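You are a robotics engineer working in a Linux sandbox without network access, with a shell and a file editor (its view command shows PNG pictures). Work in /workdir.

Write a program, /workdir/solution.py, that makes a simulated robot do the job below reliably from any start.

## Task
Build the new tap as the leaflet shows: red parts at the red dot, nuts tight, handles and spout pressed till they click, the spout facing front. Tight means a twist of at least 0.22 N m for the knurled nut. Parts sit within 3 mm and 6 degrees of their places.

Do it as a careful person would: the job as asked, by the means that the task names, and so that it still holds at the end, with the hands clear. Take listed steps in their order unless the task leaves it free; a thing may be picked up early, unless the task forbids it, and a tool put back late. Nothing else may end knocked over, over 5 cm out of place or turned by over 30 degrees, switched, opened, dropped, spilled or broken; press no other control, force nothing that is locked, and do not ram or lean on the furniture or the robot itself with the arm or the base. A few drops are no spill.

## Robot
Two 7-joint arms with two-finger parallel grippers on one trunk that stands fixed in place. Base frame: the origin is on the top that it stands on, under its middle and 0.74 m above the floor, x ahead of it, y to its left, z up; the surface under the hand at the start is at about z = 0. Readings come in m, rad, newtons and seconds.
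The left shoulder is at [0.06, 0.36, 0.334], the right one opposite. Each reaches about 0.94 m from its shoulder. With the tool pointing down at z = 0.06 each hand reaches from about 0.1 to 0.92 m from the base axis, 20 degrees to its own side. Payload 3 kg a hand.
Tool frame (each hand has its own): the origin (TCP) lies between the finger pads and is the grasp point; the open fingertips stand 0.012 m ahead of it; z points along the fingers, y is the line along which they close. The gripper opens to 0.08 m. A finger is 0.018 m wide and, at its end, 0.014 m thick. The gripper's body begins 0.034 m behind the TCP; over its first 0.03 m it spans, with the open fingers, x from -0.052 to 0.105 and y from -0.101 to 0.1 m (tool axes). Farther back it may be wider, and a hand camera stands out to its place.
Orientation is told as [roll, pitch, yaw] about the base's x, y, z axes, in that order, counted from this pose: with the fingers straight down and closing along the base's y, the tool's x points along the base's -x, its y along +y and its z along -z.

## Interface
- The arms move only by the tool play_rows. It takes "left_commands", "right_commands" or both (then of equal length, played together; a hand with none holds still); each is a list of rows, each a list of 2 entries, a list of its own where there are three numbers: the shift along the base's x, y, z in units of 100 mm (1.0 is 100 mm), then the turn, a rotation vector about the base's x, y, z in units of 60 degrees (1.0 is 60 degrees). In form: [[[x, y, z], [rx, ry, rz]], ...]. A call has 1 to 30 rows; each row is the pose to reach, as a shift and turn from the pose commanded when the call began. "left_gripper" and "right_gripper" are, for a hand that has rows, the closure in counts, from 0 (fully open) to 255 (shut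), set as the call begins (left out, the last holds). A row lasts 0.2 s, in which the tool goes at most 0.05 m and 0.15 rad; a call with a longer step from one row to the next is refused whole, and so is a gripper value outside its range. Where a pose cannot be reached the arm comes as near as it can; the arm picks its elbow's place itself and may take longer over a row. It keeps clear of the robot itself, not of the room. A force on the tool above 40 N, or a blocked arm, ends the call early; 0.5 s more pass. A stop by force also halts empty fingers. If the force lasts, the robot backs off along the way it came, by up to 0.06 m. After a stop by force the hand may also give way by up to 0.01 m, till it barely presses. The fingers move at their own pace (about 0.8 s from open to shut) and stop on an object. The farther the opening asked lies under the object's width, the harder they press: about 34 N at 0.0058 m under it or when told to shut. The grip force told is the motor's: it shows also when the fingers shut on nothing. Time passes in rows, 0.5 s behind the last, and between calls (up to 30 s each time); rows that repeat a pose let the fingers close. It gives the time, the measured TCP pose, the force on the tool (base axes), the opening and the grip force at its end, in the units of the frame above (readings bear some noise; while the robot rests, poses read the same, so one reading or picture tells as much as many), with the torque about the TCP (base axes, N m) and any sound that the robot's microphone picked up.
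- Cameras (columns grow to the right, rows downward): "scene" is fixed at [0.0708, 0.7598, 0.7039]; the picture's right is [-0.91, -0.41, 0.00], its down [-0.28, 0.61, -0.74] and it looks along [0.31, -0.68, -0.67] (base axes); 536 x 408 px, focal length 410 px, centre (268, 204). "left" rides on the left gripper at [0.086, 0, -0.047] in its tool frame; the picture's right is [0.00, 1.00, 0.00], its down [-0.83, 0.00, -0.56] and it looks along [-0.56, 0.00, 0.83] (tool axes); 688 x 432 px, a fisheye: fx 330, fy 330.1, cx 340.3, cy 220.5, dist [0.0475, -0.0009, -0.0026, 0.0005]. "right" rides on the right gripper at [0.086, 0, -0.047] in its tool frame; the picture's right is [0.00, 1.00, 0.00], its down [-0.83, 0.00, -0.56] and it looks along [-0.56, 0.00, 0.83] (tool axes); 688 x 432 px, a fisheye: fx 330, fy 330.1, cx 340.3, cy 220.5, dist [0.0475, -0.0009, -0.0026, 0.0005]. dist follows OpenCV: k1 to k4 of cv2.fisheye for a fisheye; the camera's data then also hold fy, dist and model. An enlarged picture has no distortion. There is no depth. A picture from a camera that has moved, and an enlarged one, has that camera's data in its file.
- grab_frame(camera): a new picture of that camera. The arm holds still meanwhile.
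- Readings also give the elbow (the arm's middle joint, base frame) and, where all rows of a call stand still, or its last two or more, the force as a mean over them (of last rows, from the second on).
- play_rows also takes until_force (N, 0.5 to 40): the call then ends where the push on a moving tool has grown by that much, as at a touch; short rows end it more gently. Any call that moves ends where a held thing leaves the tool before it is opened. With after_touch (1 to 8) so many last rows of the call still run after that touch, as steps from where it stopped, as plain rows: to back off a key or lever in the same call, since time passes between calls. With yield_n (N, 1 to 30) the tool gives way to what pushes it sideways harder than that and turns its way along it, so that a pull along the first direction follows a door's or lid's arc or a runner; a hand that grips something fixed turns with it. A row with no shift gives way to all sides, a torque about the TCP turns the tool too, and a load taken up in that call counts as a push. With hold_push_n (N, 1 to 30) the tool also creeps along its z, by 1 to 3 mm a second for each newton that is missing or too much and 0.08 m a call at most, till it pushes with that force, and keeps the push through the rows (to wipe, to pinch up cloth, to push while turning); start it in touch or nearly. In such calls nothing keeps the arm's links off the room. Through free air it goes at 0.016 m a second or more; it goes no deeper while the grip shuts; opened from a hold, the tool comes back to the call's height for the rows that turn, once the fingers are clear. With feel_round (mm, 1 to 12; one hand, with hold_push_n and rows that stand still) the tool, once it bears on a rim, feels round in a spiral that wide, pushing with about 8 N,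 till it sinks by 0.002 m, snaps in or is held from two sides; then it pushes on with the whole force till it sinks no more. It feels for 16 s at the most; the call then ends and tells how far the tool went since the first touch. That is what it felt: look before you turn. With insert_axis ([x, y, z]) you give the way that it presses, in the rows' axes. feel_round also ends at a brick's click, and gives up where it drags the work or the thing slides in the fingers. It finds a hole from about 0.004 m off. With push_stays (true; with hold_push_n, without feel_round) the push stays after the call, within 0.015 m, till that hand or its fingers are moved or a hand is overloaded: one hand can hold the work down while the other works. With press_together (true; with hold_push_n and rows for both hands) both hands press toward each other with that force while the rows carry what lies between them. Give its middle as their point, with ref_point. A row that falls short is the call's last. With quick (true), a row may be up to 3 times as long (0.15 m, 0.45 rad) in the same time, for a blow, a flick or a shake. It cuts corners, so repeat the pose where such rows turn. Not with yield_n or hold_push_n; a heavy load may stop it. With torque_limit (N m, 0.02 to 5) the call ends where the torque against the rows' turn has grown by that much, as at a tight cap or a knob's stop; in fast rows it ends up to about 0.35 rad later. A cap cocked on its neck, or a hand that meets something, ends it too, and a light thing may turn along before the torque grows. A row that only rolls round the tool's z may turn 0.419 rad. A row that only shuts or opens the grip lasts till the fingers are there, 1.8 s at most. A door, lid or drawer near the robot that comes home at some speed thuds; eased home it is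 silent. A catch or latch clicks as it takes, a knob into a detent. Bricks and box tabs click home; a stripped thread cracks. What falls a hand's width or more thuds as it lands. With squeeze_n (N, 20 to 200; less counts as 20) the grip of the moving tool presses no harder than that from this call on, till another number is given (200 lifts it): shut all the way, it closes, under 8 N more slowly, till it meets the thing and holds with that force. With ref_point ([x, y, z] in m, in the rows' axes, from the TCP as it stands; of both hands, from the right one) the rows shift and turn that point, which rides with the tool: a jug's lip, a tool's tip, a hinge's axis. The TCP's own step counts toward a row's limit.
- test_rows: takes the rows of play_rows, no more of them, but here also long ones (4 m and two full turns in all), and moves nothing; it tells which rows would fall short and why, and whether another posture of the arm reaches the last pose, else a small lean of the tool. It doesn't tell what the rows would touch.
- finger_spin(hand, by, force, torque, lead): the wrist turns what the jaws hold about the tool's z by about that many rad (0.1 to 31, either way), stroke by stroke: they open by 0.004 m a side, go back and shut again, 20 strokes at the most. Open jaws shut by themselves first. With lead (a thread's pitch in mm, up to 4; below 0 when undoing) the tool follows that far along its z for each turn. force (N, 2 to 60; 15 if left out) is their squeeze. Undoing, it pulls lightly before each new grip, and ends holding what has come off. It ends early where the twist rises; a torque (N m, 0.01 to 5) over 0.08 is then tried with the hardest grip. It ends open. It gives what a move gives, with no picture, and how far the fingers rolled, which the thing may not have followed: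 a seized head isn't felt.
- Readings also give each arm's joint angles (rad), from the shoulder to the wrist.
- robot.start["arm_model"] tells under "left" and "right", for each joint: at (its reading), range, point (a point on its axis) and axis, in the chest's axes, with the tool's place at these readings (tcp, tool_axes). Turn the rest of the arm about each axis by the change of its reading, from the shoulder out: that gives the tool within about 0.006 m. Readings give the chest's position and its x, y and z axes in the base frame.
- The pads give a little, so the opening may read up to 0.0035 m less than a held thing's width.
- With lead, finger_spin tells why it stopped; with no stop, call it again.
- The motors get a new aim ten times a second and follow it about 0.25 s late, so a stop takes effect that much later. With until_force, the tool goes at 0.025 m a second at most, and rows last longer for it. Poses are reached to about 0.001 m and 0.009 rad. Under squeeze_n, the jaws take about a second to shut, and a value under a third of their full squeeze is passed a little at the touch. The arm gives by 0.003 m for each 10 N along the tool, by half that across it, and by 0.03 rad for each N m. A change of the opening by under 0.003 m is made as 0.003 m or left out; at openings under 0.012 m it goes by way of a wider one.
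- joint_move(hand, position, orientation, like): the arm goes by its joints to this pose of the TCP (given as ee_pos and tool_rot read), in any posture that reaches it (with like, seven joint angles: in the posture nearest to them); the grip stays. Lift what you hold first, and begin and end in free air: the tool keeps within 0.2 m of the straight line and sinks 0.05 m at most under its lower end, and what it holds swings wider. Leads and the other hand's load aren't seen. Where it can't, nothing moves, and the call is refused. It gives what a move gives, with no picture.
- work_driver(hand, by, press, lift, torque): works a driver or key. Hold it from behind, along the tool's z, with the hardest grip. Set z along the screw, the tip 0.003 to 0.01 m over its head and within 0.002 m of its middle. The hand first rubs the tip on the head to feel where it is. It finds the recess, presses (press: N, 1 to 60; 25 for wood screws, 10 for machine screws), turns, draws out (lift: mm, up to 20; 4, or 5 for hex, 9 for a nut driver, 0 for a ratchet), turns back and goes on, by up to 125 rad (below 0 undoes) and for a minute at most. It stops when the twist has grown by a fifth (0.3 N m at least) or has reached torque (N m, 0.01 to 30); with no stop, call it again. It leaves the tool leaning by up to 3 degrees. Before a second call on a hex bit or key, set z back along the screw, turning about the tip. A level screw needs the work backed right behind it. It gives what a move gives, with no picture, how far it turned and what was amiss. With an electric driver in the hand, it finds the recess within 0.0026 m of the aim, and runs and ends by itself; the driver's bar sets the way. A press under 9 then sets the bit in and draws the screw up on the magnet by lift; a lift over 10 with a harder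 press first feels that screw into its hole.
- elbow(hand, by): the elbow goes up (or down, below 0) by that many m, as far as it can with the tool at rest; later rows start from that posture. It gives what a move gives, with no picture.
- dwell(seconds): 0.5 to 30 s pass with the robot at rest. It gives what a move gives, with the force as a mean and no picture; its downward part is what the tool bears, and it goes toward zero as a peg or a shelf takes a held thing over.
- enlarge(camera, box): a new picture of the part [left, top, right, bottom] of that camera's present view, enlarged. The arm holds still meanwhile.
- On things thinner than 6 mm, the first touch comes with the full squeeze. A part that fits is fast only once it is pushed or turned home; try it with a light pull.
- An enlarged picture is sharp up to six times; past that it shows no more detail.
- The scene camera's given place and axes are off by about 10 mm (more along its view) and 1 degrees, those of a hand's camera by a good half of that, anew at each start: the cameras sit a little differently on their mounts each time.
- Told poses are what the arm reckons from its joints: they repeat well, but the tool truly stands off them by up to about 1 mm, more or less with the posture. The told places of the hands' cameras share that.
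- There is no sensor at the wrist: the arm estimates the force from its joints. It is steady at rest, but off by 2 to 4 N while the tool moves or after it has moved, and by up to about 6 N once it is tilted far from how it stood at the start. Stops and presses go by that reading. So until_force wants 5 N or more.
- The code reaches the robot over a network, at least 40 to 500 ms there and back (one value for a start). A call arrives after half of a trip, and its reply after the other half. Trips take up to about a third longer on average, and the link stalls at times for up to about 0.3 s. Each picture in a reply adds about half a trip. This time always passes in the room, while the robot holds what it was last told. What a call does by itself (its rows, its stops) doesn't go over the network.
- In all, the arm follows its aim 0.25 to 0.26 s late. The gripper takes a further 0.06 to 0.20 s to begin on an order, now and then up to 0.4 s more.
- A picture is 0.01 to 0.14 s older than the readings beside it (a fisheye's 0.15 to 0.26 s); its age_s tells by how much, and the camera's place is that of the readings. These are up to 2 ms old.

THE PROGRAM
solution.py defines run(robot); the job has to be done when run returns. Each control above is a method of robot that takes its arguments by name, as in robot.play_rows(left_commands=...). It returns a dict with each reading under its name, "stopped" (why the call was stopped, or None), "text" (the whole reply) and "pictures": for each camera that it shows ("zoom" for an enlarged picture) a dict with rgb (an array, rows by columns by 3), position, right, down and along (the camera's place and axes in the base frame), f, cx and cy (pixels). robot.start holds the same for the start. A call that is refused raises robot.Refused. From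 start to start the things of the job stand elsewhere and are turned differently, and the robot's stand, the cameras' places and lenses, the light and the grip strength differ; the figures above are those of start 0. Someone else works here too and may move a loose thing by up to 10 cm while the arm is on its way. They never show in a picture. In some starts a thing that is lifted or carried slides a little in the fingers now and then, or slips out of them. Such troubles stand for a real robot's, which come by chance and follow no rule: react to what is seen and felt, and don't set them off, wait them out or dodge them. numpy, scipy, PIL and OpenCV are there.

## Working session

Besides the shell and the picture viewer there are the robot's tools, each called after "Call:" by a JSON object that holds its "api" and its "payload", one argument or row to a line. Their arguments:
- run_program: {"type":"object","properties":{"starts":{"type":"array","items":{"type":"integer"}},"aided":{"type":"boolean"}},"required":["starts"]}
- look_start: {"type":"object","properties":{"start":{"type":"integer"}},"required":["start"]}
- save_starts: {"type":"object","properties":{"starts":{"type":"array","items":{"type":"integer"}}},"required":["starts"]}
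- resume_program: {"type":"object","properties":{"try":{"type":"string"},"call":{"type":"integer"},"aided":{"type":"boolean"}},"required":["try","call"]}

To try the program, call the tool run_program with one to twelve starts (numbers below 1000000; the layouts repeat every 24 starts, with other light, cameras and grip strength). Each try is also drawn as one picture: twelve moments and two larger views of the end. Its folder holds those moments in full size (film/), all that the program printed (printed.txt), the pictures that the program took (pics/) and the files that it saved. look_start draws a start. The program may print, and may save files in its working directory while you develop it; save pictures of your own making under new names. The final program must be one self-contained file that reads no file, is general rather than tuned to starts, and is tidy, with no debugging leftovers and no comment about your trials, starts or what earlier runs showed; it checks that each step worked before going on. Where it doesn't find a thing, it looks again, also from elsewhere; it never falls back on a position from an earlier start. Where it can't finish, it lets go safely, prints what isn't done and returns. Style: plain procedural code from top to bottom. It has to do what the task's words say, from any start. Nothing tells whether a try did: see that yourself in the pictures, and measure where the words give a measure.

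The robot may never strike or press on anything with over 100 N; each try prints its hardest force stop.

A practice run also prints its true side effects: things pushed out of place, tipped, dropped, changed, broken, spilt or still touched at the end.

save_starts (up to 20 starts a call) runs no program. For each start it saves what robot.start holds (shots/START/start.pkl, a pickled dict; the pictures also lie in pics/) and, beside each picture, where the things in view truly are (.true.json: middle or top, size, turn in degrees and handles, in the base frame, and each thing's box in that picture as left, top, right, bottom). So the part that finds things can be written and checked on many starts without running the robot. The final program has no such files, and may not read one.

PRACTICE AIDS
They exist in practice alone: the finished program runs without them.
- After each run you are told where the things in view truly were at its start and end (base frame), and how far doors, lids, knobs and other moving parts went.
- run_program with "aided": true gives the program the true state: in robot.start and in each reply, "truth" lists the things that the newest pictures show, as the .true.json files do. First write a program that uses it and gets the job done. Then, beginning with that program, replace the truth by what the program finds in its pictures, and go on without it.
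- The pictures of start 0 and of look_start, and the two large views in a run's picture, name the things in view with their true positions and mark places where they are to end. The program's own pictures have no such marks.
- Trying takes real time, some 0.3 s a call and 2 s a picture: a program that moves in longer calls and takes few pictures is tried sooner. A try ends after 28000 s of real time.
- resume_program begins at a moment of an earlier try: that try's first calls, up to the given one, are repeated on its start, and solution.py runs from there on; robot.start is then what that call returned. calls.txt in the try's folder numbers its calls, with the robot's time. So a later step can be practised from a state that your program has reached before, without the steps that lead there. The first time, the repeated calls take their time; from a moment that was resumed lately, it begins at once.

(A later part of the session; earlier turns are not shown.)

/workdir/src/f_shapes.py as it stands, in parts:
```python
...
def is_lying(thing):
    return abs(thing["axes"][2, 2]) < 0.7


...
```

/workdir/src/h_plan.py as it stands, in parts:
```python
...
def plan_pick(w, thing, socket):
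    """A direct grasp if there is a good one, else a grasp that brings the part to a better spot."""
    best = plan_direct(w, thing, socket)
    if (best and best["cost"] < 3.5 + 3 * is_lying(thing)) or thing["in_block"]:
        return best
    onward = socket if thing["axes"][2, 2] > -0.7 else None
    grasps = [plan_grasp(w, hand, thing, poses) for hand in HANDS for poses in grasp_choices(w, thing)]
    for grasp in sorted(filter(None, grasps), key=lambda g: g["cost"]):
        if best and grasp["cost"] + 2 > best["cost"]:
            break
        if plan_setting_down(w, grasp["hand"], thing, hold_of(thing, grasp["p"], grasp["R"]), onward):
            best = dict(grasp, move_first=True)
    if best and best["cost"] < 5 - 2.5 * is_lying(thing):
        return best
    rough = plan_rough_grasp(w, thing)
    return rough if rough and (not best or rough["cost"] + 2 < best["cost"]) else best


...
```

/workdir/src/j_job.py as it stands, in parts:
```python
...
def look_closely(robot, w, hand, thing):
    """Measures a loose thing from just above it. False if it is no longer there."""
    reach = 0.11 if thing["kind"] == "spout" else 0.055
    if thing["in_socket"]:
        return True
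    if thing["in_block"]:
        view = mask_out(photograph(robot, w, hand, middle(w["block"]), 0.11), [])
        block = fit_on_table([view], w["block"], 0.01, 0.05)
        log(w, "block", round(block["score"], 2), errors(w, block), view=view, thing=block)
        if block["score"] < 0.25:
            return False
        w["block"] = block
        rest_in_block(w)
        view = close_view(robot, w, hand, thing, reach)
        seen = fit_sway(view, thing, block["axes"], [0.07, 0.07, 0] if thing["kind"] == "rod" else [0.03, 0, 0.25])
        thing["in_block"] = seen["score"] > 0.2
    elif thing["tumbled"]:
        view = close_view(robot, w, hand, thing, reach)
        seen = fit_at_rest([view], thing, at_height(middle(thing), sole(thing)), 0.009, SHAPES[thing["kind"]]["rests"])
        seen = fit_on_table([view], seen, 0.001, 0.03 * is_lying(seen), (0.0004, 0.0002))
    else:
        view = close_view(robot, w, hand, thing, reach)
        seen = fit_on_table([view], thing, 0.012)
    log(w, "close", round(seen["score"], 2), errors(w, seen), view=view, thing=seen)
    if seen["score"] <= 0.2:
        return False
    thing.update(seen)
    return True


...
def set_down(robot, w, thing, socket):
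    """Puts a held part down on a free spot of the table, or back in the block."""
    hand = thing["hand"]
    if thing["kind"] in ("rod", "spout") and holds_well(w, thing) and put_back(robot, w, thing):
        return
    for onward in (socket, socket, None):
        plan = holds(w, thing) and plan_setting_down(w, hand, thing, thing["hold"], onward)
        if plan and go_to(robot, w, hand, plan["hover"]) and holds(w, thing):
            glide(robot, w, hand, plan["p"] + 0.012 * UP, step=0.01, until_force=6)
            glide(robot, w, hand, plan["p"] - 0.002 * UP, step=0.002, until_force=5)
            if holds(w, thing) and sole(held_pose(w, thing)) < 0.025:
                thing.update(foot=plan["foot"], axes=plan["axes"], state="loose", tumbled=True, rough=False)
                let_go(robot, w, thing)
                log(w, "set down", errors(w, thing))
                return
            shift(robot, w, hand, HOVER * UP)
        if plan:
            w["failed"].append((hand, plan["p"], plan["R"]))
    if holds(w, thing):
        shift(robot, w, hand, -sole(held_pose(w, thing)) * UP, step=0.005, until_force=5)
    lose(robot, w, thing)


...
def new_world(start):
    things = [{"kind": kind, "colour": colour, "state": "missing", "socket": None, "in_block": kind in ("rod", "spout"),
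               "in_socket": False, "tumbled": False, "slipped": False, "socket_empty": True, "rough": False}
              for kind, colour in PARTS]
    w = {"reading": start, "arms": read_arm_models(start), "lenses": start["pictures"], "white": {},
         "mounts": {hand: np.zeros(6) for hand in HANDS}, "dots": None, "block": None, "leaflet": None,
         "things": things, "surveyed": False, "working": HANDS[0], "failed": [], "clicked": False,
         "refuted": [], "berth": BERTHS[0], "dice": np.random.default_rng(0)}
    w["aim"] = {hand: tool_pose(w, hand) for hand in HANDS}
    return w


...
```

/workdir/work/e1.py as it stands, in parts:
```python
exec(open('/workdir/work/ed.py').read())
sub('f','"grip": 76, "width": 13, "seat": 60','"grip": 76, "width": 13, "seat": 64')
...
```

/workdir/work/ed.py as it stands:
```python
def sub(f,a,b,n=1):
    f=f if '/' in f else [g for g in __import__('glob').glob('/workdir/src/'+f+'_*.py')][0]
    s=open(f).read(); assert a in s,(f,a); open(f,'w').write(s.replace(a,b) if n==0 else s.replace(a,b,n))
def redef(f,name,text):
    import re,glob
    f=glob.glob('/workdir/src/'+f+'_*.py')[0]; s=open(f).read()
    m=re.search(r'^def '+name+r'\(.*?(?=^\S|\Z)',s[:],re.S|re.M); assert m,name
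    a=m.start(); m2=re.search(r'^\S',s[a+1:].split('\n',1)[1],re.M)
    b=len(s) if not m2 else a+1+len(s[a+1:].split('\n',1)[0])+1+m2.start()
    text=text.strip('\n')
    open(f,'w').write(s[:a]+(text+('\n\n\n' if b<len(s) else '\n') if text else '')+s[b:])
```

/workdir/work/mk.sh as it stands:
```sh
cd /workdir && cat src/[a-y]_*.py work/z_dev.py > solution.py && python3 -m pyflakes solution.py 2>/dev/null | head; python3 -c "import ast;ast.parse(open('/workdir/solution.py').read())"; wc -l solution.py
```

```bash
cd /workdir && cat src/g_see.py
```

```text
# ---------------------------------------------------------------------------------------------
# Finding things: known outlines and colours are laid over the pictures
# ---------------------------------------------------------------------------------------------

MAP_CORNER, MAP_PIXEL, MAP_SHAPE = np.array([-0.1, -0.95]), 0.003, (300, 634)


def map_points():
    columns, rows = np.meshgrid(np.arange(MAP_SHAPE[0]), np.arange(MAP_SHAPE[1]))
    return np.dstack([MAP_CORNER[0] + columns * MAP_PIXEL, MAP_CORNER[1] + rows * MAP_PIXEL, 0.0 * rows])


def finger_solids(view):
    p, R = view["tool"]
    pad = view["opening"] / 2
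    return [solid(p + R @ [0, side * (pad + out), z], half, 0, R) for side in (-1, 1)
            for out, z, half in ((0.007, 0.003, [0.0105, 0.009, 0.0105]), (0.015, -0.021, [0.0115, 0.013, 0.016]))]


def mask_out(view, solids):
    """Marks where the fingers and these solids cover the picture."""
    free = np.ones(view["rgb"].shape[:2], np.uint8)
    angles = (np.arange(16) + 0.5) * np.pi / 8
    around = np.stack([np.cos(angles), np.sin(angles), 0 * angles], 1)
    for s in solids + finger_solids(view):
        rim = np.sign(around) * s[3:6] + around * s[6]
        corners = s[:3] + np.concatenate([rim + z * s[5] * UP for z in (-1, -0.3, 0.3, 1)]) @ s[7:].reshape(3, 3).T
        corners = corners[(corners - view["eye"]) @ view["axes"][:, 2] > 0.03]
        if len(corners) > 2:
            cv2.fillConvexPoly(free, cv2.convexHull(project(view, corners).astype(np.int32)), 0)
    view["free"] = cv2.erode(free, np.ones((3, 3), np.uint8)).astype(np.float32)
    return view


def layer(view, name):
    """A colour map of the picture, made once."""
    if name not in view:
        if name == "plain":
            view[name] = 1 - np.max([layer(view, colour) for colour in ("red", "blue", "brass")], 0)
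        else:
            view[name] = colour_map(view["rgb"], name)
    return view[name]


def edge_field(view, blur):
    """Edges as vectors at twice their angle, of about unit length on any clear edge."""
    blur = round(max(blur, 1.0) * 2) / 2
    if ("edges", blur) not in view:
        smooth = cv2.GaussianBlur(np.log(view["rgb"] + 25), (0, 0), blur)
        grey = smooth.mean(2, keepdims=True)
        smooth = grey + 2 * (smooth - grey)
        gx, gy = (cv2.Sobel(smooth, cv2.CV_32F, *d) * blur / 8 for d in ((1, 0), (0, 1)))
        xx, xy, yy = (gx * gx).mean(2), (gx * gy).mean(2), (gy * gy).mean(2)
        strength = np.sqrt(xx + yy) + 1e-6
        nearby = cv2.dilate(strength, np.ones((int(1.5 * blur) * 2 + 1,) * 2, np.uint8))
        view["edges", blur] = np.dstack([xx - yy, 2 * xy]) / (strength * (nearby + 0.025))[..., None]
    return view["edges", blur]


def mosaic(views, images, z):
    """The mean of the images over the table, where they fall on a level plane."""
    total, weight = 0.0, 0.0
    for view, image in zip(views, images):
        total += top_view(view, cv2.blur(image * view["free"], (3, 3)), MAP_CORNER, z, MAP_SHAPE, MAP_PIXEL)
        weight += top_view(view, view["free"], MAP_CORNER, z, MAP_SHAPE, MAP_PIXEL)
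    return total / np.maximum(weight, 1.0)


def segment(a, b, spacing=0.003):
    """Points along a straight edge, each with its direction."""
    a, b = np.asarray(a, float), np.asarray(b, float)
    count = max(int(np.linalg.norm(b - a) / spacing), 1)
    points = a + np.outer((np.arange(count) + 0.5) / count, b - a)
    return np.hstack([points, np.tile(unit(b - a), (count, 1))])


def circle(height, radius, spacing=0.0015):
    angles = np.linspace(0, 2 * np.pi, int(2 * np.pi * radius / spacing) + 4, endpoint=False)
    c, s = np.cos(angles), np.sin(angles)
    return np.stack([radius * c, radius * s, 0 * c + height, -s, c, 0 * c], 1)


def round_looks(thing, eye):
    """Edges and painted points of a round part in its own frame, as seen from an eye there."""
    shape, outline = SHAPES[thing["kind"]], profile(thing)
    distance, toward = np.hypot(*eye[:2]), unit(at_height(eye, 0))

    def unhidden(edges, directions):
        steps = np.outer(directions, np.geomspace(0.0005, 0.08, 30)).ravel()
        ray = edges[:, None, :3] + unit(eye - edges[:, :3])[:, None] * steps[:, None]
        inside = np.hypot(ray[..., 0], ray[..., 1]) < np.interp(ray[..., 2], *outline.T, left=0, right=0) - 0.00005
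        return edges[~inside.any(1)]

    rims = [circle(z, r) for z, r in outline]
    marks = [circle(z / 1000, r / 1000, 0.001) for z, r in shape["marks"]]
    rings = list(shape["paint"])
    spacing = 0.0015 / max(distance / np.linalg.norm(eye), 0.1)
    for (z0, r0), (z1, r1) in zip(outline, outline[1:]):
        for side in (-1, 1) if z1 - z0 > 0.005 and distance > 1.5 * r0 else ():
            out = about(2, side * np.arccos(r0 / distance)) @ toward
            rims.append(segment(r0 * out + z0 * UP, r1 * out + z1 * UP, spacing))
            if thing["kind"] == "shroud" and is_lying(thing):  # its chrome mirrors the horizon
                out = unit(toward + side * np.cross(UP, thing["axes"][2]))
                marks.append(segment(r0 * out + z0 * UP, r1 * out + z1 * UP, spacing))
                rings.append((17 + 6 * side, 23, "plain"))
    edges = [unhidden(np.concatenate(rims), [-1, 1])] + [unhidden(mark, [1]) for mark in marks]
    paint = [(unhidden(circle(z / 1000, r / 1000, 0.004), [1])[:, :3], thing["colour"] if c == "own" else c)
             for z, r, c in rings]
    return np.concatenate(edges), paint


def spout_looks(thing, eye):
    """The tube's outline; of a lying spout also the spigot and the collar."""
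    line = spout_line(30)[29 if is_lying(thing) else 8:]
    along = unit(np.gradient(line, axis=0))
    aside = unit(np.cross(along, eye - line)) * TUBE_RADIUS
    edges, paint = round_looks(thing, eye) if is_lying(thing) else (np.zeros((0, 6)), [])
    edges = edges[edges[:, 2] < ARCH_BEGIN][::2]
    return np.concatenate([edges] + [np.hstack([line + side * aside, along]) for side in (-1, 1)]), paint


def block_looks():
    x, y, z = BLOCK_HALF * [1, 1, 2]
    corners = np.array([[x, y, z], [-x, y, z], [-x, -y, z], [x, -y, z]])
    edges = [segment(a, b) for a, b in zip(corners, np.roll(corners, 1, 0))]
    return np.concatenate(edges + [circle(z, 0.003, 0.001) + [ROD_HOLE, 0, 0, 0, 0, 0]]), []


def looks(thing, view):
    eye = (view["eye"] - thing["foot"]) @ thing["axes"]
    if thing["kind"] == "block":
        return block_looks()
    return (spout_looks if thing["kind"] == "spout" else round_looks)(thing, eye)


def likeness(view, thing, feet, axes, blur):
    """How well the picture shows the thing at each of these poses, and how much of it is in view."""
    edges, paint = looks(thing, view)
    turned = np.swapaxes(axes, -1, -2)
    points = feet[:, None] + edges[:, :3] @ turned
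    pixels = project(view, points)
    tangent = unit(project(view, points + 0.001 * edges[:, 3:] @ turned) - pixels)
    field = sample(edge_field(view, blur * view["lens"][0, 0] / np.linalg.norm(thing["foot"] - view["eye"])), pixels)
    free = sample(view["free"], pixels)
    agree = field[..., 0] * (tangent[..., 1] ** 2 - tangent[..., 0] ** 2) - 2 * field[..., 1] * tangent.prod(-1)
    score = (agree * free).sum(1) / (free.sum(1) + 0.1 * len(edges))
    for colour in {colour for _, colour in paint}:
        pixels = project(view, feet[:, None] + np.concatenate([p for p, c in paint if c == colour]) @ turned)
        if pixels.size:
            shown = sample(view["free"], pixels)
            share = ((sample(layer(view, colour), pixels) * shown).sum(1) + 0.5) / (shown.sum(1) + 1)
            score *= ramp(share, 0.05, 0.7)
    return score, free.mean(1)


def fit(views, thing, ranges, steps, blur, frame=np.eye(3), pivot=None):
    """The thing at the best pose of a grid of shifts (3) and turns (3) in a frame, with its score."""
    lines = [np.arange(-round(r / s), round(r / s) + 1) * s if r else [0.0] for r, s in zip(ranges, steps)]
    grid = np.stack(np.meshgrid(*lines, indexing="ij"), -1).reshape(-1, 6)
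    pivot = thing["foot"] if pivot is None else pivot
    turns = Rotation.from_rotvec(grid[:, 3:] @ frame.T).as_matrix()
    feet, axes = pivot + turns @ (thing["foot"] - pivot) + grid[:, :3] @ frame.T, turns @ thing["axes"]
    total, weight, most = np.zeros((3, len(grid)))
    for view in views:
        pixel = project(view, thing["foot"]) / view["rgb"].shape[1::-1]
        if (np.abs(pixel - 0.5) < 0.9).all():
            score, shown = likeness(view, thing, feet, axes, blur)
            total, weight, most = total + score * shown, weight + shown, np.maximum(most, shown)
    scores = total / (weight + 1e-6) * ramp(most, 0.1, 0.5)
    best = scores.argmax()
    return dict(thing, foot=feet[best], axes=axes[best], score=scores[best])


def fit_on_table(views, thing, reach, turn=0.0, steps=(0.002, 0.0006, 0.0002)):
    """Shifts a thing over the table, and turns it if asked, in ever finer steps."""
    lever = {"block": 0.08, "spout": 0.07, "rod": 0.04}.get(thing["kind"], 0.025)
    for step in steps:
        thing = fit(views, thing, [reach, reach, 0, 0, 0, turn], [step] * 3 + [step / lever] * 3, 0.7 * step,
                    pivot=middle(thing))
        reach, turn = step * 1.2, turn and step * 1.2 / lever
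    return thing


def fit_at_rest(views, thing, spot, reach, tilts):
    """The part in the likeliest of its rest poses within reach of a spot."""
    step, guesses = 0.006 if thing["kind"] == "spout" else 0.003, []
    for tilt in np.radians(tilts):
        if abs(np.sin(tilt)) < 0.5:
            guesses.append(fit_on_table(views, resting(thing, spot, tilt, [0.0])[0], reach, steps=(0.002, 0.0007)))
        else:
            rough = [fit_on_table(views, pose, reach, 0.2, (step,)) for pose in resting(thing, spot, tilt, np.arange(14) * np.pi / 7)]
            guesses += [fit_on_table(views, pose, step, 0.12, (0.0015, 0.0007))
                        for pose in sorted(rough, key=lambda pose: -pose["score"])[:4]]
    return max(guesses, key=lambda guess: guess["score"])


def fit_in_socket(w, views, thing):
    """The part as it may be in or over its socket: at its seat or higher, and askew."""
    foot, axes = seat_of(w, thing["kind"], thing["socket"])
    sway = {"spout": 0.04, "rod": 0.08, "valve": 0.48}.get(thing["kind"], 0.28)
    step, turn = min(sway / 2, 0.06), np.pi * (thing["kind"] == "spout")

    def fit_from(pose, ranges, steps, blur):
        pivot = at_height(pose["foot"], min(pose["foot"][2] + 0.01, measure(thing, "entry") - 0.002))
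        return fit(views, pose, ranges, steps, blur, pivot=pivot)

    guesses = [fit_from(dict(thing, foot=foot + z * UP, axes=axes), [0, 0, 0, sway, sway, turn], [step] * 5 + [0.06], 0.0012)
               for z in np.arange(0, 0.025, 0.006 if turn else 0.003)]
    best = max(guesses, key=lambda guess: guess["score"] - 1.5 * guess["foot"][2])
    fine = [0.001, 0.001, 0.001, step / 2, step / 2, 0.03]
    return fit_from(best, np.multiply(fine, [1, 1, 2, 1, 1, turn > 0]), fine, 0.0006)


def best_rectangle(image, half, angles, allowed):
    """Centre, turn and contrast of the rectangle that stands out most in a map of the table."""
    offsets = np.arange(-80, 81) * MAP_PIXEL
    x, y = np.meshgrid(offsets, offsets)
    best = (None, 0.0, 0.0)
    for angle in angles:
        c, s = np.cos(angle), np.sin(angle)
        beyond = np.maximum(np.abs(c * x + s * y) - half[0], np.abs(c * y - s * x) - half[1])
        inside, border = beyond < 0, (beyond >= 0) & (beyond < 0.015)
        contrast = cv2.filter2D(image, -1, inside / inside.sum() - border / border.sum()) * allowed
        if contrast.max() > best[2]:
            best = (map_points().reshape(-1, 3)[contrast.argmax()], angle, contrast.max())
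    return best


def find_leaflet(w, views):
    """The lower edge of the leaflet: the strip of pale, warm paper that lies nearest."""
    paper = []
    for view in views:
        rgb = cv2.blur(mask_out(view, stand_solids(w["dots"]))["rgb"], (5, 5))
        warmth = (rgb[..., 0] - rgb[..., 2]) / (rgb.sum(2) + 15)
        pale = ramp(warmth, 0.005, 0.015) * ramp(warmth, 0.12, 0.08) * ramp(rgb.mean(2), 70, 100)
        paper.append(cv2.morphologyEx(pale, cv2.MORPH_CLOSE, np.ones((9, 9), np.uint8)))
    local = (map_points() - w["dots"].mean(0)) @ tap_axes(w["dots"])
    allowed = (local[..., 0] > 0.13) & (local[..., 0] < 0.37) & (np.abs(local[..., 1]) < 0.45)
    away = tap_axes(w["dots"])[:, 0]
    centre, angle, contrast = best_rectangle(mosaic(views, paper, 0.0), (0.02, LEAFLET_WIDTH / 2),
                                             heading(away) + np.linspace(-0.35, 0.35, 29), allowed)
    if contrast < 0.1:
        return None
    return {"foot": centre - about(2, angle) @ [0.02, 0, 0], "axes": about(2, angle)}


def find_block(w, views):
    """The parts block; its x axis points from the rod's hole to the spout's."""
    for view in views:
        mask_out(view, stand_solids(w["dots"]))
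    wood = mosaic(views, [layer(view, "brass") for view in views], 2 * BLOCK_HALF[2])
    centre, angle, contrast = best_rectangle(wood, BLOCK_HALF, np.arange(0, np.pi, 0.07),
                                             on_table(w, map_points(), 0.06))
    if contrast < 0.45:
        return None
    block = fit_on_table(views, {"kind": "block", "foot": centre, "axes": about(2, angle)}, 0.01, 0.075)
    both = [dict(block, axes=block["axes"] @ about(2, turn)) for turn in (0, np.pi)]
    return max(both, key=lambda b: fit_on_table(views, spout_in(b), 0.004)["score"])


def spout_in(block):
    """The spout as it rests in the block, sagging toward its nozzle."""
    return {"kind": "spout", "colour": None, "foot": block["foot"] + block["axes"] @ [SPOUT_HOLE, 0, HOLE_FLOOR],
            "axes": block["axes"] @ about(1, 0.07)}


def busy_spots(w, views):
    """Places on the open table where the pictures show more than the table."""
    busy = [np.linalg.norm(edge_field(view, 0.0014 * view["lens"][0, 0] / view["eye"][2]), axis=2) for view in views]
    images = [ramp(b, 0.35, 0.7) + 0.3 * (1 - layer(view, "plain")) for view, b in zip(views, busy)]
    level = cv2.GaussianBlur(mosaic(views, images, 0.02), (0, 0), 0.012 / MAP_PIXEL)
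    points = map_points()
    peaks = (level == cv2.dilate(level, np.ones((9, 9), np.uint8))) & (level > 0.06) & on_table(w, points, 0.01)
    return points[peaks][np.argsort(-level[peaks])][:30]


def part_balls(thing):
    """Balls that outline a part in its own frame."""
    if thing["kind"] == "spout":
        points = spout_line()
        return np.hstack([points, np.full((len(points), 1), 0.01)])
    rings = [circle(z, max(r - 0.002, 0), 0.02)[:, :3] for z, r in profile(thing)] + [[[0, 0, 0.002]]]
    points = np.concatenate(rings)
    return np.hstack([points, np.full((len(points), 1), 0.002)])


def may_be(views, kind, colour, spot):
    """Whether the pictures show the part's telling colour near a spot."""
    telling = colour or {"nut": "brass"}.get(kind)
    if telling is None:
        return True
    offsets = np.array(ball_grid(*[np.arange(-0.03, 0.031, 0.003)] * 2, [0.025], 0))[:, :3]
    return any(sample(layer(view, telling) * view["free"], project(view, spot + offsets)).sum() > 2 for view in views)


def guesses_at(views, spots, wanted, upright):
    """Each kind of wanted part in its likeliest rest pose near each spot."""
    return [fit_at_rest(views, {"kind": kind, "colour": colour, "in_socket": False}, spot,
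                        {"rod": 0.036, "spout": 0.06}.get(kind, 0.022), [0] if upright else SHAPES[kind]["rests"])
            for spot in spots for kind, colour in {(t["kind"], t["colour"]) for t in wanted}
            if may_be(views, kind, colour, spot)]


def guesses_aloft(w, views, wanted):
    """Parts that were let slip, as they may have come to rest in their socket, on the stand or on the block."""
    slipped = [t for t in wanted if t["slipped"]]
    views = [mask_out(view, []) for view in views]
    guesses = [dict(fit_in_socket(w, views, t), in_socket=True) for t in slipped if not t["socket_empty"]
               and np.hypot(*(t["foot"] - seat_of(w, t["kind"], t["socket"])[0])[:2]) < 0.05]
    ledges = [(behind, across) for behind in (0.002, 0.083) for across in np.linspace(-0.09, 0.09, 5)]
    spots = [on_tap(w["dots"], *ledge, STAND_TOP) for ledge in ledges + [(0.042, 0.098), (0.042, -0.098)]]
    spots += [w["block"]["foot"] + w["block"]["axes"] @ [x, 0, 2 * BLOCK_HALF[2]] for x in (-0.06, -0.02, 0.02, 0.06)]
    tap = stand_solids(w["dots"])[2:] + [s for t in w["things"] if t["state"] == "fitted" for s in thing_solids(t)]
    return guesses + guesses_at([mask_out(view, tap) for view in views], spots,
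                                [t for t in slipped if t["kind"] not in ("rod", "spout")], False)


def find_parts(w, views, wanted):
    """Puts each wanted part at its likeliest place; at first they all stand upright on the table."""
    known = [t for t in w["things"] if t["state"] in ("loose", "fitted")]
    solids = furniture(w) + mast() + [s for hand in HANDS for s in pedestal(w["arms"][hand])]
    solids += [s for t in known for s in thing_solids(t)]
    views = [mask_out(view, solids) for view in views]
    guesses = guesses_at(views, busy_spots(w, views), wanted, not w["surveyed"])
    if w["surveyed"] and w["block"] is not None:
        guesses += guesses_aloft(w, views, wanted)
    for guess in sorted(guesses, key=lambda g: -g["score"] + 0.05 * (g["kind"] == "shroud")):
        thing = next((t for t in wanted if (t["kind"], t["colour"]) == (guess["kind"], guess["colour"])
                      and t["state"] == "missing" and t["socket"] == guess.get("socket", t["socket"])), None)
        least = 0.12 + 0.08 * (guess["kind"] == "shroud") + 0.08 * (is_lying(guess) or sole(guess) > 0.01)
        refuted = sum(kind == guess["kind"] and np.linalg.norm(middle(guess) - place) < 0.015
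                      for kind, place in w["refuted"]) > 1
        has_room = clearance(np.append(middle(guess), 0)[None], solids) > 0.002
        log(w, "guess", guess["kind"], round(guess["score"], 2), errors(w, guess), "socket" * guess["in_socket"], round(sole(guess), 3), has_room, quiet=not w["surveyed"] or guess["score"] < 0.15)
        if thing and (guess["in_socket"] or (guess["score"] > least and has_room and not refuted)):
            thing.update(guess, state="loose", tumbled=w["surveyed"])
            solids += thing_solids(thing)
```

```bash
cd /workdir && python3 - <<'E'
exec(open('work/ed.py').read())
sub('h','''if (best and best["cost"] < 3.5 + 3 * is_lying(thing)) or thing["in_block"]:''','''if (best and best["cost"] < 3.5 + 3 * is_lying(thing) + 3 * thing["moves"]) or thing["in_block"]:''')
sub('j','''thing.update(foot=plan["foot"], axes=plan["axes"], state="loose", tumbled=True, rough=False)''','''thing.update(foot=plan["foot"], axes=plan["axes"], state="loose", tumbled=True, rough=False)
                thing["moves"] += 1''')
sub('j','''"socket_empty": True, "rough": False}''','''"socket_empty": True, "rough": False,
               "moves": 0}''')
sub('j','''    if seen["score"] <= 0.2:
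        return False''','''    if seen["score"] <= (0.12 if seen["axes"][2, 2] < -0.7 else 0.2):
        return False''')
E
sh work/mk.sh
```

```text
1799 solution.py
```

Call:
{"api": "run_program", "payload": {
  "starts": [48,49,54,55,56,57],
  "aided": true
}}

```text
start 48: the program ran to its end; ended at 637 s after 365 calls; force stops 0; side effects: none; picture: runs/029_start48/film.png
truly, at the start (base frame, m): red valve middle [0.207, 0.14, 0.03], turned 165.0 degrees; chrome shroud middle [0.395, 0.25, 0.018], turned -153.0 degrees; blue valve middle [0.237, 0.193, 0.03], turned -108.0 degrees; chrome shroud middle [0.208, 0.422, 0.018], turned -114.0 degrees; lift rod middle [0.382, -0.057, 0.046], turned -110.0 degrees; knurled nut middle [0.37, 0.353, 0.008], turned -95.0 degrees; red tap handle middle [0.252, -0.16, 0.016], turned -104.0 degrees; knurled nut middle [0.38, 0.422, 0.008], turned 7.0 degrees; curved spout middle [0.336, -0.178, 0.083], turned -20.0 degrees; leaflet middle [0.598, 0.098, 0.133], turned -88.0 degrees; parts block middle [0.364, -0.102, 0.014], turned -110.0 degrees
truly, at the end (base frame, m): chrome shroud middle [0.312, 0.215, 0.082], turned -125.0 degrees; blue valve middle [0.31, 0.112, 0.094], turned -17.0 degrees; chrome shroud middle [0.31, 0.112, 0.082], turned -165.0 degrees; lift rod middle [0.332, 0.163, 0.104], turned -34.0 degrees; knurled nut middle [0.312, 0.215, 0.086], turned -157.0 degrees; red tap handle middle [0.312, 0.215, 0.124], turned -14.0 degrees; knurled nut middle [0.31, 0.113, 0.086], turned -71.0 degrees; blue tap handle middle [0.31, 0.112, 0.124], turned -32.0 degrees; curved spout middle [0.264, 0.164, 0.144], turned -91.0 degrees
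The tap is built.

start 49: the program ran to its end; ended at 810 s after 373 calls; force stops 2, the hardest at 70 N; side effects: none; picture: runs/029_start49/film.png
truly, at the start (base frame, m): red valve middle [0.204, -0.167, 0.03], turned 123.0 degrees; chrome shroud middle [0.349, 0.265, 0.018], turned -109.0 degrees; blue valve middle [0.16, 0.164, 0.03], turned -172.0 degrees; chrome shroud middle [0.493, 0.089, 0.018], turned 95.0 degrees; lift rod middle [0.445, -0.319, 0.046], turned -111.0 degrees; knurled nut middle [0.267, 0.035, 0.008], turned -89.0 degrees; red tap handle middle [0.294, -0.43, 0.016], turned -77.0 degrees; knurled nut middle [0.196, 0.232, 0.008], turned 42.0 degrees; blue tap handle middle [0.28, -0.334, 0.016], turned 118.0 degrees; curved spout middle [0.397, -0.439, 0.083], turned -21.0 degrees; leaflet middle [0.665, -0.235, 0.133], turned -84.0 degrees; parts block middle [0.426, -0.364, 0.014], turned -111.0 degrees
truly, at the end (base frame, m): red valve middle [0.322, -0.08, 0.094], turned -162.0 degrees; chrome shroud middle [0.329, -0.182, 0.082], turned 161.0 degrees; chrome shroud middle [0.322, -0.08, 0.082], turned 35.0 degrees; lift rod middle [0.345, -0.131, 0.104], turned -142.0 degrees; knurled nut middle [0.322, -0.08, 0.086], turned 1.0 degrees; red tap handle middle [0.322, -0.08, 0.124], turned 144.0 degrees; knurled nut middle [0.329, -0.182, 0.086], turned 157.0 degrees; blue tap handle middle [0.329, -0.181, 0.124], turned 28.0 degrees; curved spout middle [0.279, -0.135, 0.144], turned -85.0 degrees
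The tap is built.

start 54: the program ran to its end; ended at 737 s after 387 calls; force stops 0; side effects: none; picture: runs/029_start54/film.png
truly, at the start (base frame, m): red valve middle [0.351, -0.071, 0.03], turned 146.0 degrees; chrome shroud middle [0.218, 0.123, 0.018], turned 74.0 degrees; blue valve middle [0.145, 0.072, 0.03], turned 78.0 degrees; chrome shroud middle [0.326, 0.164, 0.018], turned -43.0 degrees; lift rod middle [0.423, -0.403, 0.046], turned -93.0 degrees; knurled nut middle [0.347, -0.007, 0.008], turned -116.0 degrees; red tap handle middle [0.24, -0.53, 0.016], turned -61.0 degrees; knurled nut middle [0.441, 0.051, 0.008], turned 131.0 degrees; blue tap handle middle [0.239, -0.436, 0.016], turned -126.0 degrees; curved spout middle [0.415, -0.532, 0.083], turned -3.0 degrees; parts block middle [0.419, -0.452, 0.014], turned -93.0 degrees; leaflet middle [0.575, -0.301, 0.133], turned -89.0 degrees
truly, at the end (base frame, m): red valve middle [0.283, -0.136, 0.094], turned 160.0 degrees; chrome shroud middle [0.285, -0.239, 0.082], turned 30.0 degrees; chrome shroud middle [0.283, -0.137, 0.082], turned -119.0 degrees; lift rod middle [0.305, -0.186, 0.104], turned -45.0 degrees; knurled nut middle [0.283, -0.136, 0.086], turned 134.0 degrees; red tap handle middle [0.283, -0.136, 0.124], turned 0.0 degrees; knurled nut middle [0.285, -0.238, 0.085], turned 12.0 degrees; blue tap handle middle [0.285, -0.238, 0.124], turned -111.0 degrees; curved spout middle [0.237, -0.189, 0.144], turned -88.0 degrees
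The tap is built.

start 55: the program ran to its end; ended at 629 s after 349 calls; force stops 0; side effects: none; picture: runs/029_start55/film.png
truly, at the start (base frame, m): red valve middle [0.405, 0.234, 0.03], turned -79.0 degrees; chrome shroud middle [0.434, -0.07, 0.018], turned -60.0 degrees; blue valve middle [0.18, 0.086, 0.03], turned 92.0 degrees; lift rod middle [0.397, -0.191, 0.046], turned -104.0 degrees; knurled nut middle [0.334, 0.233, 0.008], turned 39.0 degrees; red tap handle middle [0.212, -0.226, 0.016], turned -131.0 degrees; knurled nut middle [0.294, 0.386, 0.008], turned -116.0 degrees; blue tap handle middle [0.216, 0.003, 0.016], turned 48.0 degrees; curved spout middle [0.365, -0.316, 0.083], turned -14.0 degrees; leaflet middle [0.628, 0.061, 0.133], turned -98.0 degrees; parts block middle [0.384, -0.238, 0.014], turned -104.0 degrees
truly, at the end (base frame, m): red valve middle [0.312, 0.091, 0.094], turned -79.0 degrees; chrome shroud middle [0.304, -0.011, 0.082], turned -30.0 degrees; chrome shroud middle [0.312, 0.09, 0.082], turned 20.0 degrees; lift rod middle [0.328, 0.039, 0.104], turned -44.0 degrees; knurled nut middle [0.312, 0.09, 0.086], turned 25.0 degrees; red tap handle middle [0.312, 0.091, 0.124], turned -176.0 degrees; knurled nut middle [0.304, -0.011, 0.086], turned -42.0 degrees; blue tap handle middle [0.304, -0.011, 0.124], turned -11.0 degrees; curved spout middle [0.261, 0.043, 0.144], turned -94.0 degrees
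The tap is built.

start 56: the program ran to its end; ended at 705 s after 354 calls; force stops 0; side effects: none; picture: runs/029_start56/film.png
truly, at the start (base frame, m): red valve middle [0.465, 0.397, 0.03], turned 143.0 degrees; chrome shroud middle [0.373, 0.283, 0.018], turned -14.0 degrees; blue valve middle [0.257, 0.321, 0.03], turned 121.0 degrees; chrome shroud middle [0.435, 0.133, 0.018], turned -84.0 degrees; lift rod middle [0.436, -0.068, 0.046], turned -96.0 degrees; knurled nut middle [0.388, 0.216, 0.008], turned 99.0 degrees; red tap handle middle [0.185, -0.235, 0.016], turned -95.0 degrees; knurled nut middle [0.271, 0.24, 0.008], turned -110.0 degrees; blue tap handle middle [0.292, -0.149, 0.016], turned -93.0 degrees; curved spout middle [0.421, -0.197, 0.083], turned -6.0 degrees; leaflet middle [0.612, 0.038, 0.133], turned -92.0 degrees; parts block middle [0.43, -0.116, 0.014], turned -96.0 degrees
truly, at the end (base frame, m): red valve middle [0.311, 0.089, 0.094], turned 98.0 degrees; chrome shroud middle [0.301, -0.013, 0.082], turned -120.0 degrees; blue valve middle [0.301, -0.012, 0.094], turned 121.0 degrees; chrome shroud middle [0.311, 0.089, 0.082], turned -142.0 degrees; lift rod middle [0.325, 0.037, 0.104], turned -36.0 degrees; knurled nut middle [0.311, 0.089, 0.086], turned 38.0 degrees; red tap handle middle [0.311, 0.089, 0.124], turned -155.0 degrees; knurled nut middle [0.301, -0.012, 0.086], turned -97.0 degrees; blue tap handle middle [0.301, -0.012, 0.124], turned -93.0 degrees; curved spout middle [0.26, 0.043, 0.144], turned -95.0 degrees
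The tap is built.

start 57: the program ran to its end; ended at 685 s after 376 calls; force stops 0; side effects: none; picture: runs/029_start57/film.png
truly, at the start (base frame, m): red valve middle [0.399, 0.174, 0.03], turned -1.0 degrees; chrome shroud middle [0.092, 0.125, 0.018], turned -54.0 degrees; blue valve middle [0.399, 0.018, 0.03], turned -150.0 degrees; chrome shroud middle [0.377, 0.38, 0.018], turned 110.0 degrees; lift rod middle [0.439, -0.157, 0.046], turned -96.0 degrees; knurled nut middle [0.412, 0.09, 0.008], turned -96.0 degrees; red tap handle middle [0.268, -0.292, 0.016], turned 42.0 degrees; knurled nut middle [0.286, 0.303, 0.008], turned -117.0 degrees; blue tap handle middle [0.188, -0.206, 0.016], turned -109.0 degrees; curved spout middle [0.423, -0.285, 0.083], turned -6.0 degrees; leaflet middle [0.594, 0.019, 0.133], turned -86.0 degrees; parts block middle [0.432, -0.205, 0.014], turned -96.0 degrees
truly, at the end (base frame, m): red valve middle [0.314, 0.045, 0.094], turned 13.0 degrees; chrome shroud middle [0.323, -0.056, 0.082], turned 5.0 degrees; blue valve middle [0.323, -0.056, 0.094], turned -136.0 degrees; chrome shroud middle [0.313, 0.044, 0.082], turned 21.0 degrees; lift rod middle [0.34, -0.005, 0.104], turned -98.0 degrees; knurled nut middle [0.314, 0.045, 0.086], turned -91.0 degrees; red tap handle middle [0.314, 0.045, 0.124], turned 42.0 degrees; blue tap handle middle [0.323, -0.056, 0.124], turned -108.0 degrees; curved spout middle [0.272, -0.011, 0.144], turned -84.0 degrees
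The tap is built.
```

```bash
cd /workdir && python3 work/show.py 029 14 200; cat work/z_dev.py; grep -n "pressed" runs/029_start49/log.txt | cut -c1-220
```

```text
== 029_start48
[] 34 calibrated left 18 [269.5 215.6 267.5 113.3] 0.67
[valve red] 96 lowered 3.3 hand:err[-0.3 -0.3 -3.3]
[shroud blue] 448 PLAN shroud blue ('left', 1.9, True, None, 0.9)
[shroud blue] 490 set down err[4. 1. 0.]
== 029_start49
[handle red] 597 NOWAY right [ 1.85 0.5 -1.85 3.01 0.91 0.73 -0.46] [ 1.04 -0.1 -0.19 2.65 -0.17 0.77 -0.4 ]
[handle red] 597 NOWAY right [ 1.85 0.5 -1.85 3.01 0.91 0.73 -0.46] [ 1.04 -0.1 -0.19 2.65 -0.17 0.77 -0.4 ]
[handle red] 600 REFUSED right [ 1.87 0.19 -1.67 2.96 1.16 1.34 -0.58] [ 1.49 -0.07 -0.96 2.77 0.47 1.16 -0.48]
[handle red] 614 REFUSED right [ 2.23 0.32 -1.64 2.74 0.76 1.37 -0.73] [ 1.08 -0.29 -0.22 2.58 -0.19 1.02 -0.4 ]
[handle red] 623 !! right [ 0.232 -0.154 0.136] stops so far: 1, the hardest at 42 N stopped in row 4 (right hand): the force on the tool passed its limit at 42 N (the readings are from after the stop); the comman
== 029_start54
[] 39 calibrated left 13 [ 241.5 -139. 242.9 -237.8] 0.59
[valve red] 92 close 0.24 err[1.3 0.3 0. ] #6
[nut red] 150 close 0.22 err[-2.3 -2.6 0.5] #12
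[nut red] 155 missed 0.0 err[37.7 40.4 0.5]
[nut red] 167 close 0.22 err[1.4 0.1 0.5] #15
[nut blue] 330 close 0.22 err[1.7 0.6 0.5] #18
[shroud red] 523 close 0.2 err[ 3.1 -0.8 0. ] #21
[shroud red] 528 gripped 0.0429 32.3 hand:err[ 3.1 0.3 -0. ]
[shroud red] 530 lifted 0.0429 hand:err[ 3.2 -0.2 -0.4]
[shroud red] 544 lowered -0.4 hand:err[ 0.3 -3.2 0.4]
[shroud blue] 551 close 0.24 err[ 0.4 -2.1 0. ] #24
[shroud blue] 563 over [2.2 1. 0. ] hand:err[-1.2 -3.1 -0.1] #25
== 029_start55
== 029_start56
[handle red] 549 REFUSED left [ 1.13 0.03 -0.09 2.49 -0.23 0.76 -0.72] [1.27 0.55 0.07 1.93 0.23 0.74 1.05]
== 029_start57
[] 33 calibrated left 17 [272.2 41.2 281.4 -61.1] 0.91
[shroud blue] 495 REFUSED right [ 0.63 -0.05 0.13 1.81 -0.05 1.49 -0.04] [ 1.38 0.3 0.13 2.3 -0.1 0.74 -0.07]
[shroud blue] 509 !! right [0.106 0.13 0.115] right hand out of reach, approached as far as the arm can: row 29 (row 29: the arm would meet the other arm; short by 0.009 m and 0.017 rad)
[shroud blue] 509 REFUSED right [ 1.06 0.32 0.42 2.28 -0.24 0.78 0.03] [ 1.38 0.3 0.13 2.3 -0.1 0.74 -0.07]
[shroud blue] 511 !! right [0.106 0.13 0.115] right hand out of reach, approached as far as the arm can: row 8 (row 8: the arm would meet the other arm; short by 0.003 m and 0.0 rad)


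import pickle as _pk, time as _time
np.set_printoptions(precision=3, suppress=True, linewidth=250)
_NAMES = {"valve": "valve", "nut": "nut", "shroud": "shroud", "handle": "handle", "rod": "rod", "spout": "spout", "block": "block"}
_DEV = {"views": [], "n": 0, "w": None, "states": {}}

def _truth(w, thing):
    c = [t for t in w["reading"].get("truth", []) if thing["kind"] in t["name"] and (thing.get("colour") or "") in t["name"]]
    return min(c, key=lambda t: np.linalg.norm(t["centre"] - middle(thing))) if c else None

def errors(w, thing=None):
    if thing is None:
        return " ".join("%s:%s" % (t["kind"][:2], "MISSING" if t["state"] == "missing" else "%.2f" % t.get("score", 0)) for t in w["things"])
    t = _truth(w, thing)
    if t is None:
        return "notruth"
    c = middle(thing)
    tilt = np.degrees(np.arccos(np.clip(thing["axes"][2, 2], -1, 1)))
    s = "err%s" % np.round((np.array(t["centre"]) - c) * 1000, 1)
    if t["tilt"] or tilt > 0.5:
        s += " tilt%s/%.1f" % (t["tilt"], tilt)
    if thing["kind"] in ("spout", "block"):
        s += " yaw%s/%.1f" % (t["yaw"] - 90 * (thing["kind"] == "spout"), np.degrees(np.arctan2(thing["axes"][1, 0], thing["axes"][0, 0])))
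    return s

def log(w, *a, view=None, thing=None, inhand=None, force=None, text=False, nut=None, quiet=False, quit=False):
    if quit:
        raise _Quit
    if quiet:
        return
    r = w["reading"]
    a = list(a)
    if inhand is not None and inhand["state"] == "held":
        a.append("hand:" + errors(w, held_pose(w, inhand)))
    if force:
        a.append("F%s" % r[force + "_ft_force"])
    if nut:
        t = _truth(w, dict(kind="nut", foot=seat_of(w, "nut", nut)[0], axes=np.eye(3)))
        a.append(t and (t["yaw"], t["foot_top_z"]))
    if text:
        a += [l[:160] for l in r["text"].split("\n") if not l.startswith(("left_", "right_", "time_s", "chest", "left joints", "right joints", "truth"))]
    if view is not None:
        v = {k: x for k, x in view.items() if k in ("hand", "tool", "opening", "lens", "told")}
        v["rgb"] = np.round(view["rgb"] * w["white"][view["hand"]]).astype(np.uint8)
        v["jpg"] = cv2.imencode(".jpg", v.pop("rgb"), [cv2.IMWRITE_JPEG_QUALITY, 95, cv2.IMWRITE_JPEG_SAMPLING_FACTOR, cv2.IMWRITE_JPEG_SAMPLING_FACTOR_444])[1]
        if "free" in view:
            v["freepng"] = cv2.imencode(".png", view["free"].astype(np.uint8))[1]
        v.update(tag=a[0], thing=thing and dict(thing), truth=r.get("truth"), t=r["time_s"])
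        _DEV["views"].append(v)
        a.append("#%d" % (len(_DEV["views"]) - 1))
    _DEV["log"].write(" ".join(map(str, ["%.0f" % r["time_s"]] + a)) + "\n")
    _DEV["log"].flush()

_photograph = photograph
def photograph(robot, w, hand, point, reach):
    view = _photograph(robot, w, hand, point, reach)
    _DEV["w"] = w
    if reach > 0.15:
        log(w, "wide", view=view)
    return view

_take_reading = take_reading
def take_reading(w, hand, reply, p, R):
    ok = _take_reading(w, hand, reply, p, R)
    if "limit" in (reply["stopped"] or "") or "left the tool" in reply["text"] or "out of reach" in reply["text"] or "blocked" in reply["text"] or ("heard" in reply["text"] and "snap" not in reply["text"]):
        log(w, "!!", hand, np.array(reply[hand + "_ee_pos"]), text=True)
    return ok

_run = run
def run(robot):
    _DEV["log"] = open("log.txt", "w")
    try:
        _run(robot)
    except _Quit:
        print("quit")
    finally:
        w = _DEV["w"]
        _pk.dump({"views": _DEV["views"], "white": w["white"], "mounts": w["mounts"], "w": {k: w[k] for k in ("dots", "block", "leaflet", "things", "arms")}}, open("data.pkl", "wb"))

class _Quit(Exception):
    pass
87:662 pressed 15  1.1 hand:err[-0.4  0.5 -0.6] F[1.4, 0.6, -1.0]
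88:666 pressed 22 snap -0.3 hand:err[-0.  -0.2 -0.2] F[3.9, 1.5, -5.6]
97:706 pressed 15  0.7 hand:err[-0.3 -0.8 -0.2] F[1.4, 1.3, 1.3]
98:711 pressed 22  0.7 hand:err[ 0.2 -0.2 -0.2] F[2.3, -0.2, 0.4]
99:716 pressed 29 snap -0.7 hand:err[-0.2 -0.   0.2] F[2.3, 0.8, 1.2]
120:794 pressed 15  1.0 hand:err[-1.7 -0.7 -0. ] tilt1/0.1 yaw-175.0/-175.9 F[1.5, 0.1, -2.6]
122:798 pressed 22 snap -0.3 hand:err[-1.4  0.2  0.1] yaw-175.0/-175.9 F[1.9, 1.9, -2.8]
```

```bash
cd /workdir && sed -n 72,86p runs/029_start49/log.txt | cut -c1-420; sed -n 119,123p runs/029_start49/log.txt | cut -c1-420; cat src/d_move.py
```

```text
596 gripped 0.0424 36.3 hand:err[0.2 0.  0.5]
597 lifted 0.0424 hand:err[-0.5 -0.7  0.2]
597 NOWAY right [ 1.85  0.5  -1.85  3.01  0.91  0.73 -0.46] [ 1.04 -0.1  -0.19  2.65 -0.17  0.77 -0.4 ]
597 NOWAY right [ 1.85  0.5  -1.85  3.01  0.91  0.73 -0.46] [ 1.04 -0.1  -0.19  2.65 -0.17  0.77 -0.4 ]
600 REFUSED right [ 1.87  0.19 -1.67  2.96  1.16  1.34 -0.58] [ 1.49 -0.07 -0.96  2.77  0.47  1.16 -0.48]
614 REFUSED right [ 2.23  0.32 -1.64  2.74  0.76  1.37 -0.73] [ 1.08 -0.29 -0.22  2.58 -0.19  1.02 -0.4 ]
623 !! right [ 0.232 -0.154  0.136] stops so far: 1, the hardest at 42 N stopped in row 4 (right hand): the force on the tool passed its limit at 42 N (the readings are from after the stop); the commanded pose is now the measured one
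637 set down err[-1.  -0.   0.5]
637 PLAN handle red ('right', 0.1, None, None, 0.0)
641 close 0.38 err[-0.2 -0.6  0.5] #25
648 gripped 0.0419 35.9 hand:err[-0.2 -0.6  0.5]
650 lifted 0.0419 hand:err[-0.9 -0.5  0.1]
654 over [0. 0. 0.] hand:err[-0.2 -0.7 -0.5] #26
656 aligned hand:err[-1.  -0.6  0. ]
659 lowered 1.2 hand:err[-1.1 -0.3 -0.7]
790 lowered 1.0 hand:err[-1.4 -0.5 -0.1] tilt1/0.2 yaw-175.0/-175.9
794 pressed 15  1.0 hand:err[-1.7 -0.7 -0. ] tilt1/0.1 yaw-175.0/-175.9 F[1.5, 0.1, -2.6]
797 !! right [ 0.316 -0.132  0.187] heard: snap stops so far: 2, the hardest at 70 N stopped in row 12 (right hand): the force on the tool passed its limit at 70 N (the readings are from after the stop); the commanded pose is now the measured on
798 pressed 22 snap -0.3 hand:err[-1.4  0.2  0.1] yaw-175.0/-175.9 F[1.9, 1.9, -2.8]
803 FITTED spout 0.44 0 err[-0.7 -1.3 -0. ] yaw-175.0/-175.8 #40


# ---------------------------------------------------------------------------------------------
# Motion
# ---------------------------------------------------------------------------------------------

def tool_pose(w, hand):
    reading = w["reading"]
    turn = Rotation.from_euler("xyz", reading[hand + "_tool_rot"]).as_matrix()
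    return np.array(reading[hand + "_ee_pos"]), turn @ TOOL_DOWN


def joints(w, hand):
    return np.array(w["reading"][hand + "_joint angles"])


def opening(w, hand):
    return w["reading"][hand + "_grip_width"]


def take_reading(w, hand, reply, p, R):
    """Keeps a move's readings and the pose now commanded. True if the move went to its end."""
    w["reading"] = reply
    w["clicked"] = w["clicked"] or any(line.startswith("heard") and ("snap" in line or "click" in line)
                                       for line in reply["text"].splitlines())
    complete = not reply["stopped"] and "out of reach" not in reply["text"]
    w["aim"][hand] = (p, R) if complete else tool_pose(w, hand)
    return complete


def play(robot, w, hand, poses, **options):
    """Plays tool poses as rows. True if the last one was reached."""
    p0, R0 = w["aim"][hand]
    rows = [[((p - p0) * 10).tolist(), (Rotation.from_matrix(R @ R0.T).as_rotvec() * 3 / np.pi).tolist()]
            for p, R in poses]
    try:
        reply = robot.play_rows(**{hand + "_commands": rows}, **options)
    except robot.Refused as refusal:
        log(w, "ROWS REFUSED", refusal)
        return False
    complete = take_reading(w, hand, reply, *poses[-1])
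    if "on the row's line" in reply["text"]:
        way = poses[-1][0] - p0
        along = unit(way) * (unit(way) @ (tool_pose(w, hand)[0] - p0))
        turned = not np.allclose(poses[-1][1], R0, atol=0.01)
        w["aim"][hand] = (p0 + along, tool_pose(w, hand)[1] if turned else R0)
    return complete


def glide(robot, w, hand, p, R=None, step=0.03, **options):
    """Moves the tool in a straight line. True if it got there."""
    p0, R0 = w["aim"][hand]
    turn = np.zeros(3) if R is None else Rotation.from_matrix(R @ R0.T).as_rotvec()
    count = int(max(1, np.ceil(np.linalg.norm(p - p0) / step), np.ceil(np.linalg.norm(turn) / 0.14)))
    poses = [(p0 + share * (p - p0), Rotation.from_rotvec(share * turn).as_matrix() @ R0)
             for share in np.arange(1, count + 1) / count]
    return all(play(robot, w, hand, poses[i:i + 30], **options) for i in range(0, count, 30))


def shift(robot, w, hand, by, **options):
    return glide(robot, w, hand, w["aim"][hand][0] + by, **options)


def set_fingers(robot, w, hand, width):
    counts = int(round(255 * (1 - np.clip(width / 0.08, 0, 1))))
    play(robot, w, hand, [w["aim"][hand]], **{hand + "_gripper": counts})


def waypoints(w, hand, ends):
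    """Postures to pass through: above and round both ends, high in front, and others at random."""
    arm, points = w["arms"][hand], []
    for q in ends:
        f = arm_frames(arm, q)
        ways = [follow(arm, q, f["p"] + lift * UP, f["R"]) for lift in (0.04, 0.08, 0.16)]
        points += [way[-1] for way in ways if way is not None] + list(q + w["dice"].normal(0, 0.25, (12, 7)))
    for q1, roll in zip((*ends[:, 0], ends[:, 0].mean(), 0.5), (*ends[:, 6], *[ends[:, 6].mean()] * 2)):
        points += [[q1, q2, 0.0, bend, 0.0, np.pi - bend - q2, roll] for q2, bend in ((-0.3, 2.2), (-0.5, 1.9), (0.0, 1.9))]
    points = np.concatenate([points, ends.mean(0) + w["dice"].normal(0, 0.5, (25, 7))])
    return points[joint_room(arm, points) > 0.05]


def find_way(w, hand, goal, solids, tool, berth):
    """The shortest clear way in joint space through the waypoints, or None."""
    ends = np.array([joints(w, hand), goal])
    end_gaps = posture_gap(w, hand, ends, solids, tool)

    def roomy(q):
        near_end = (end_gaps - 0.003 + 0.015 * np.abs(q[:, None] - ends).max(2)).min(1)
        return posture_gap(w, hand, q, solids, tool) > np.minimum(near_end, berth)

    points = waypoints(w, hand, ends)
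    points = np.concatenate([ends, points[roomy(points)]])
    apart = np.linalg.norm(points[:, None] - points, axis=2)
    queue, ways = [(0.0, 0.0, 0, 0)], {}
    while queue and 1 not in ways:
        _, length, i, before = heapq.heappop(queue)
        if i not in ways and roomy(np.linspace(points[before], points[i], int(apart[before, i] / 0.07) + 2)).all():
            ways[i] = ways.get(before, []) + [points[i]]
            for j, further in enumerate(length + apart[i] + 0.1):
                heapq.heappush(queue, (further + 2 * apart[j, 1], further, j, i))
    return ways.get(1)


def swing(robot, w, hand, q):
    """One short move to a posture: by the joints, or if that is refused by rows along the same curve."""
    f = arm_frames(w["arms"][hand], np.linspace(joints(w, hand), q, 61)[1:])
    poses = list(zip(f["p"], f["R"]))
    angles = Rotation.from_matrix(f["R"][-1] @ TOOL_DOWN).as_euler("xyz")
    try:
        reply = robot.joint_move(hand=hand, position=f["p"][-1].tolist(), orientation=angles.tolist(), like=q.tolist())
    except robot.Refused:
        log(w, "REFUSED", hand, np.round(joints(w, hand), 2), np.round(q, 2))
        return play(robot, w, hand, poses[:30]) and play(robot, w, hand, poses[30:])
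    return take_reading(w, hand, reply, *poses[-1])


def travel(robot, w, hand, way):
    """Takes the arm along a way in short legs. True if it got to its end."""
    for a, b in zip(way, way[1:]):
        legs = int(np.abs((b - a) * [1, 1, 1, 1, 0.7, 0.7, 0.3]).max() / 1.2) + 1
        for q in np.linspace(a, b, legs + 1)[1:]:
            if not swing(robot, w, hand, q):
                return False
    return True
```

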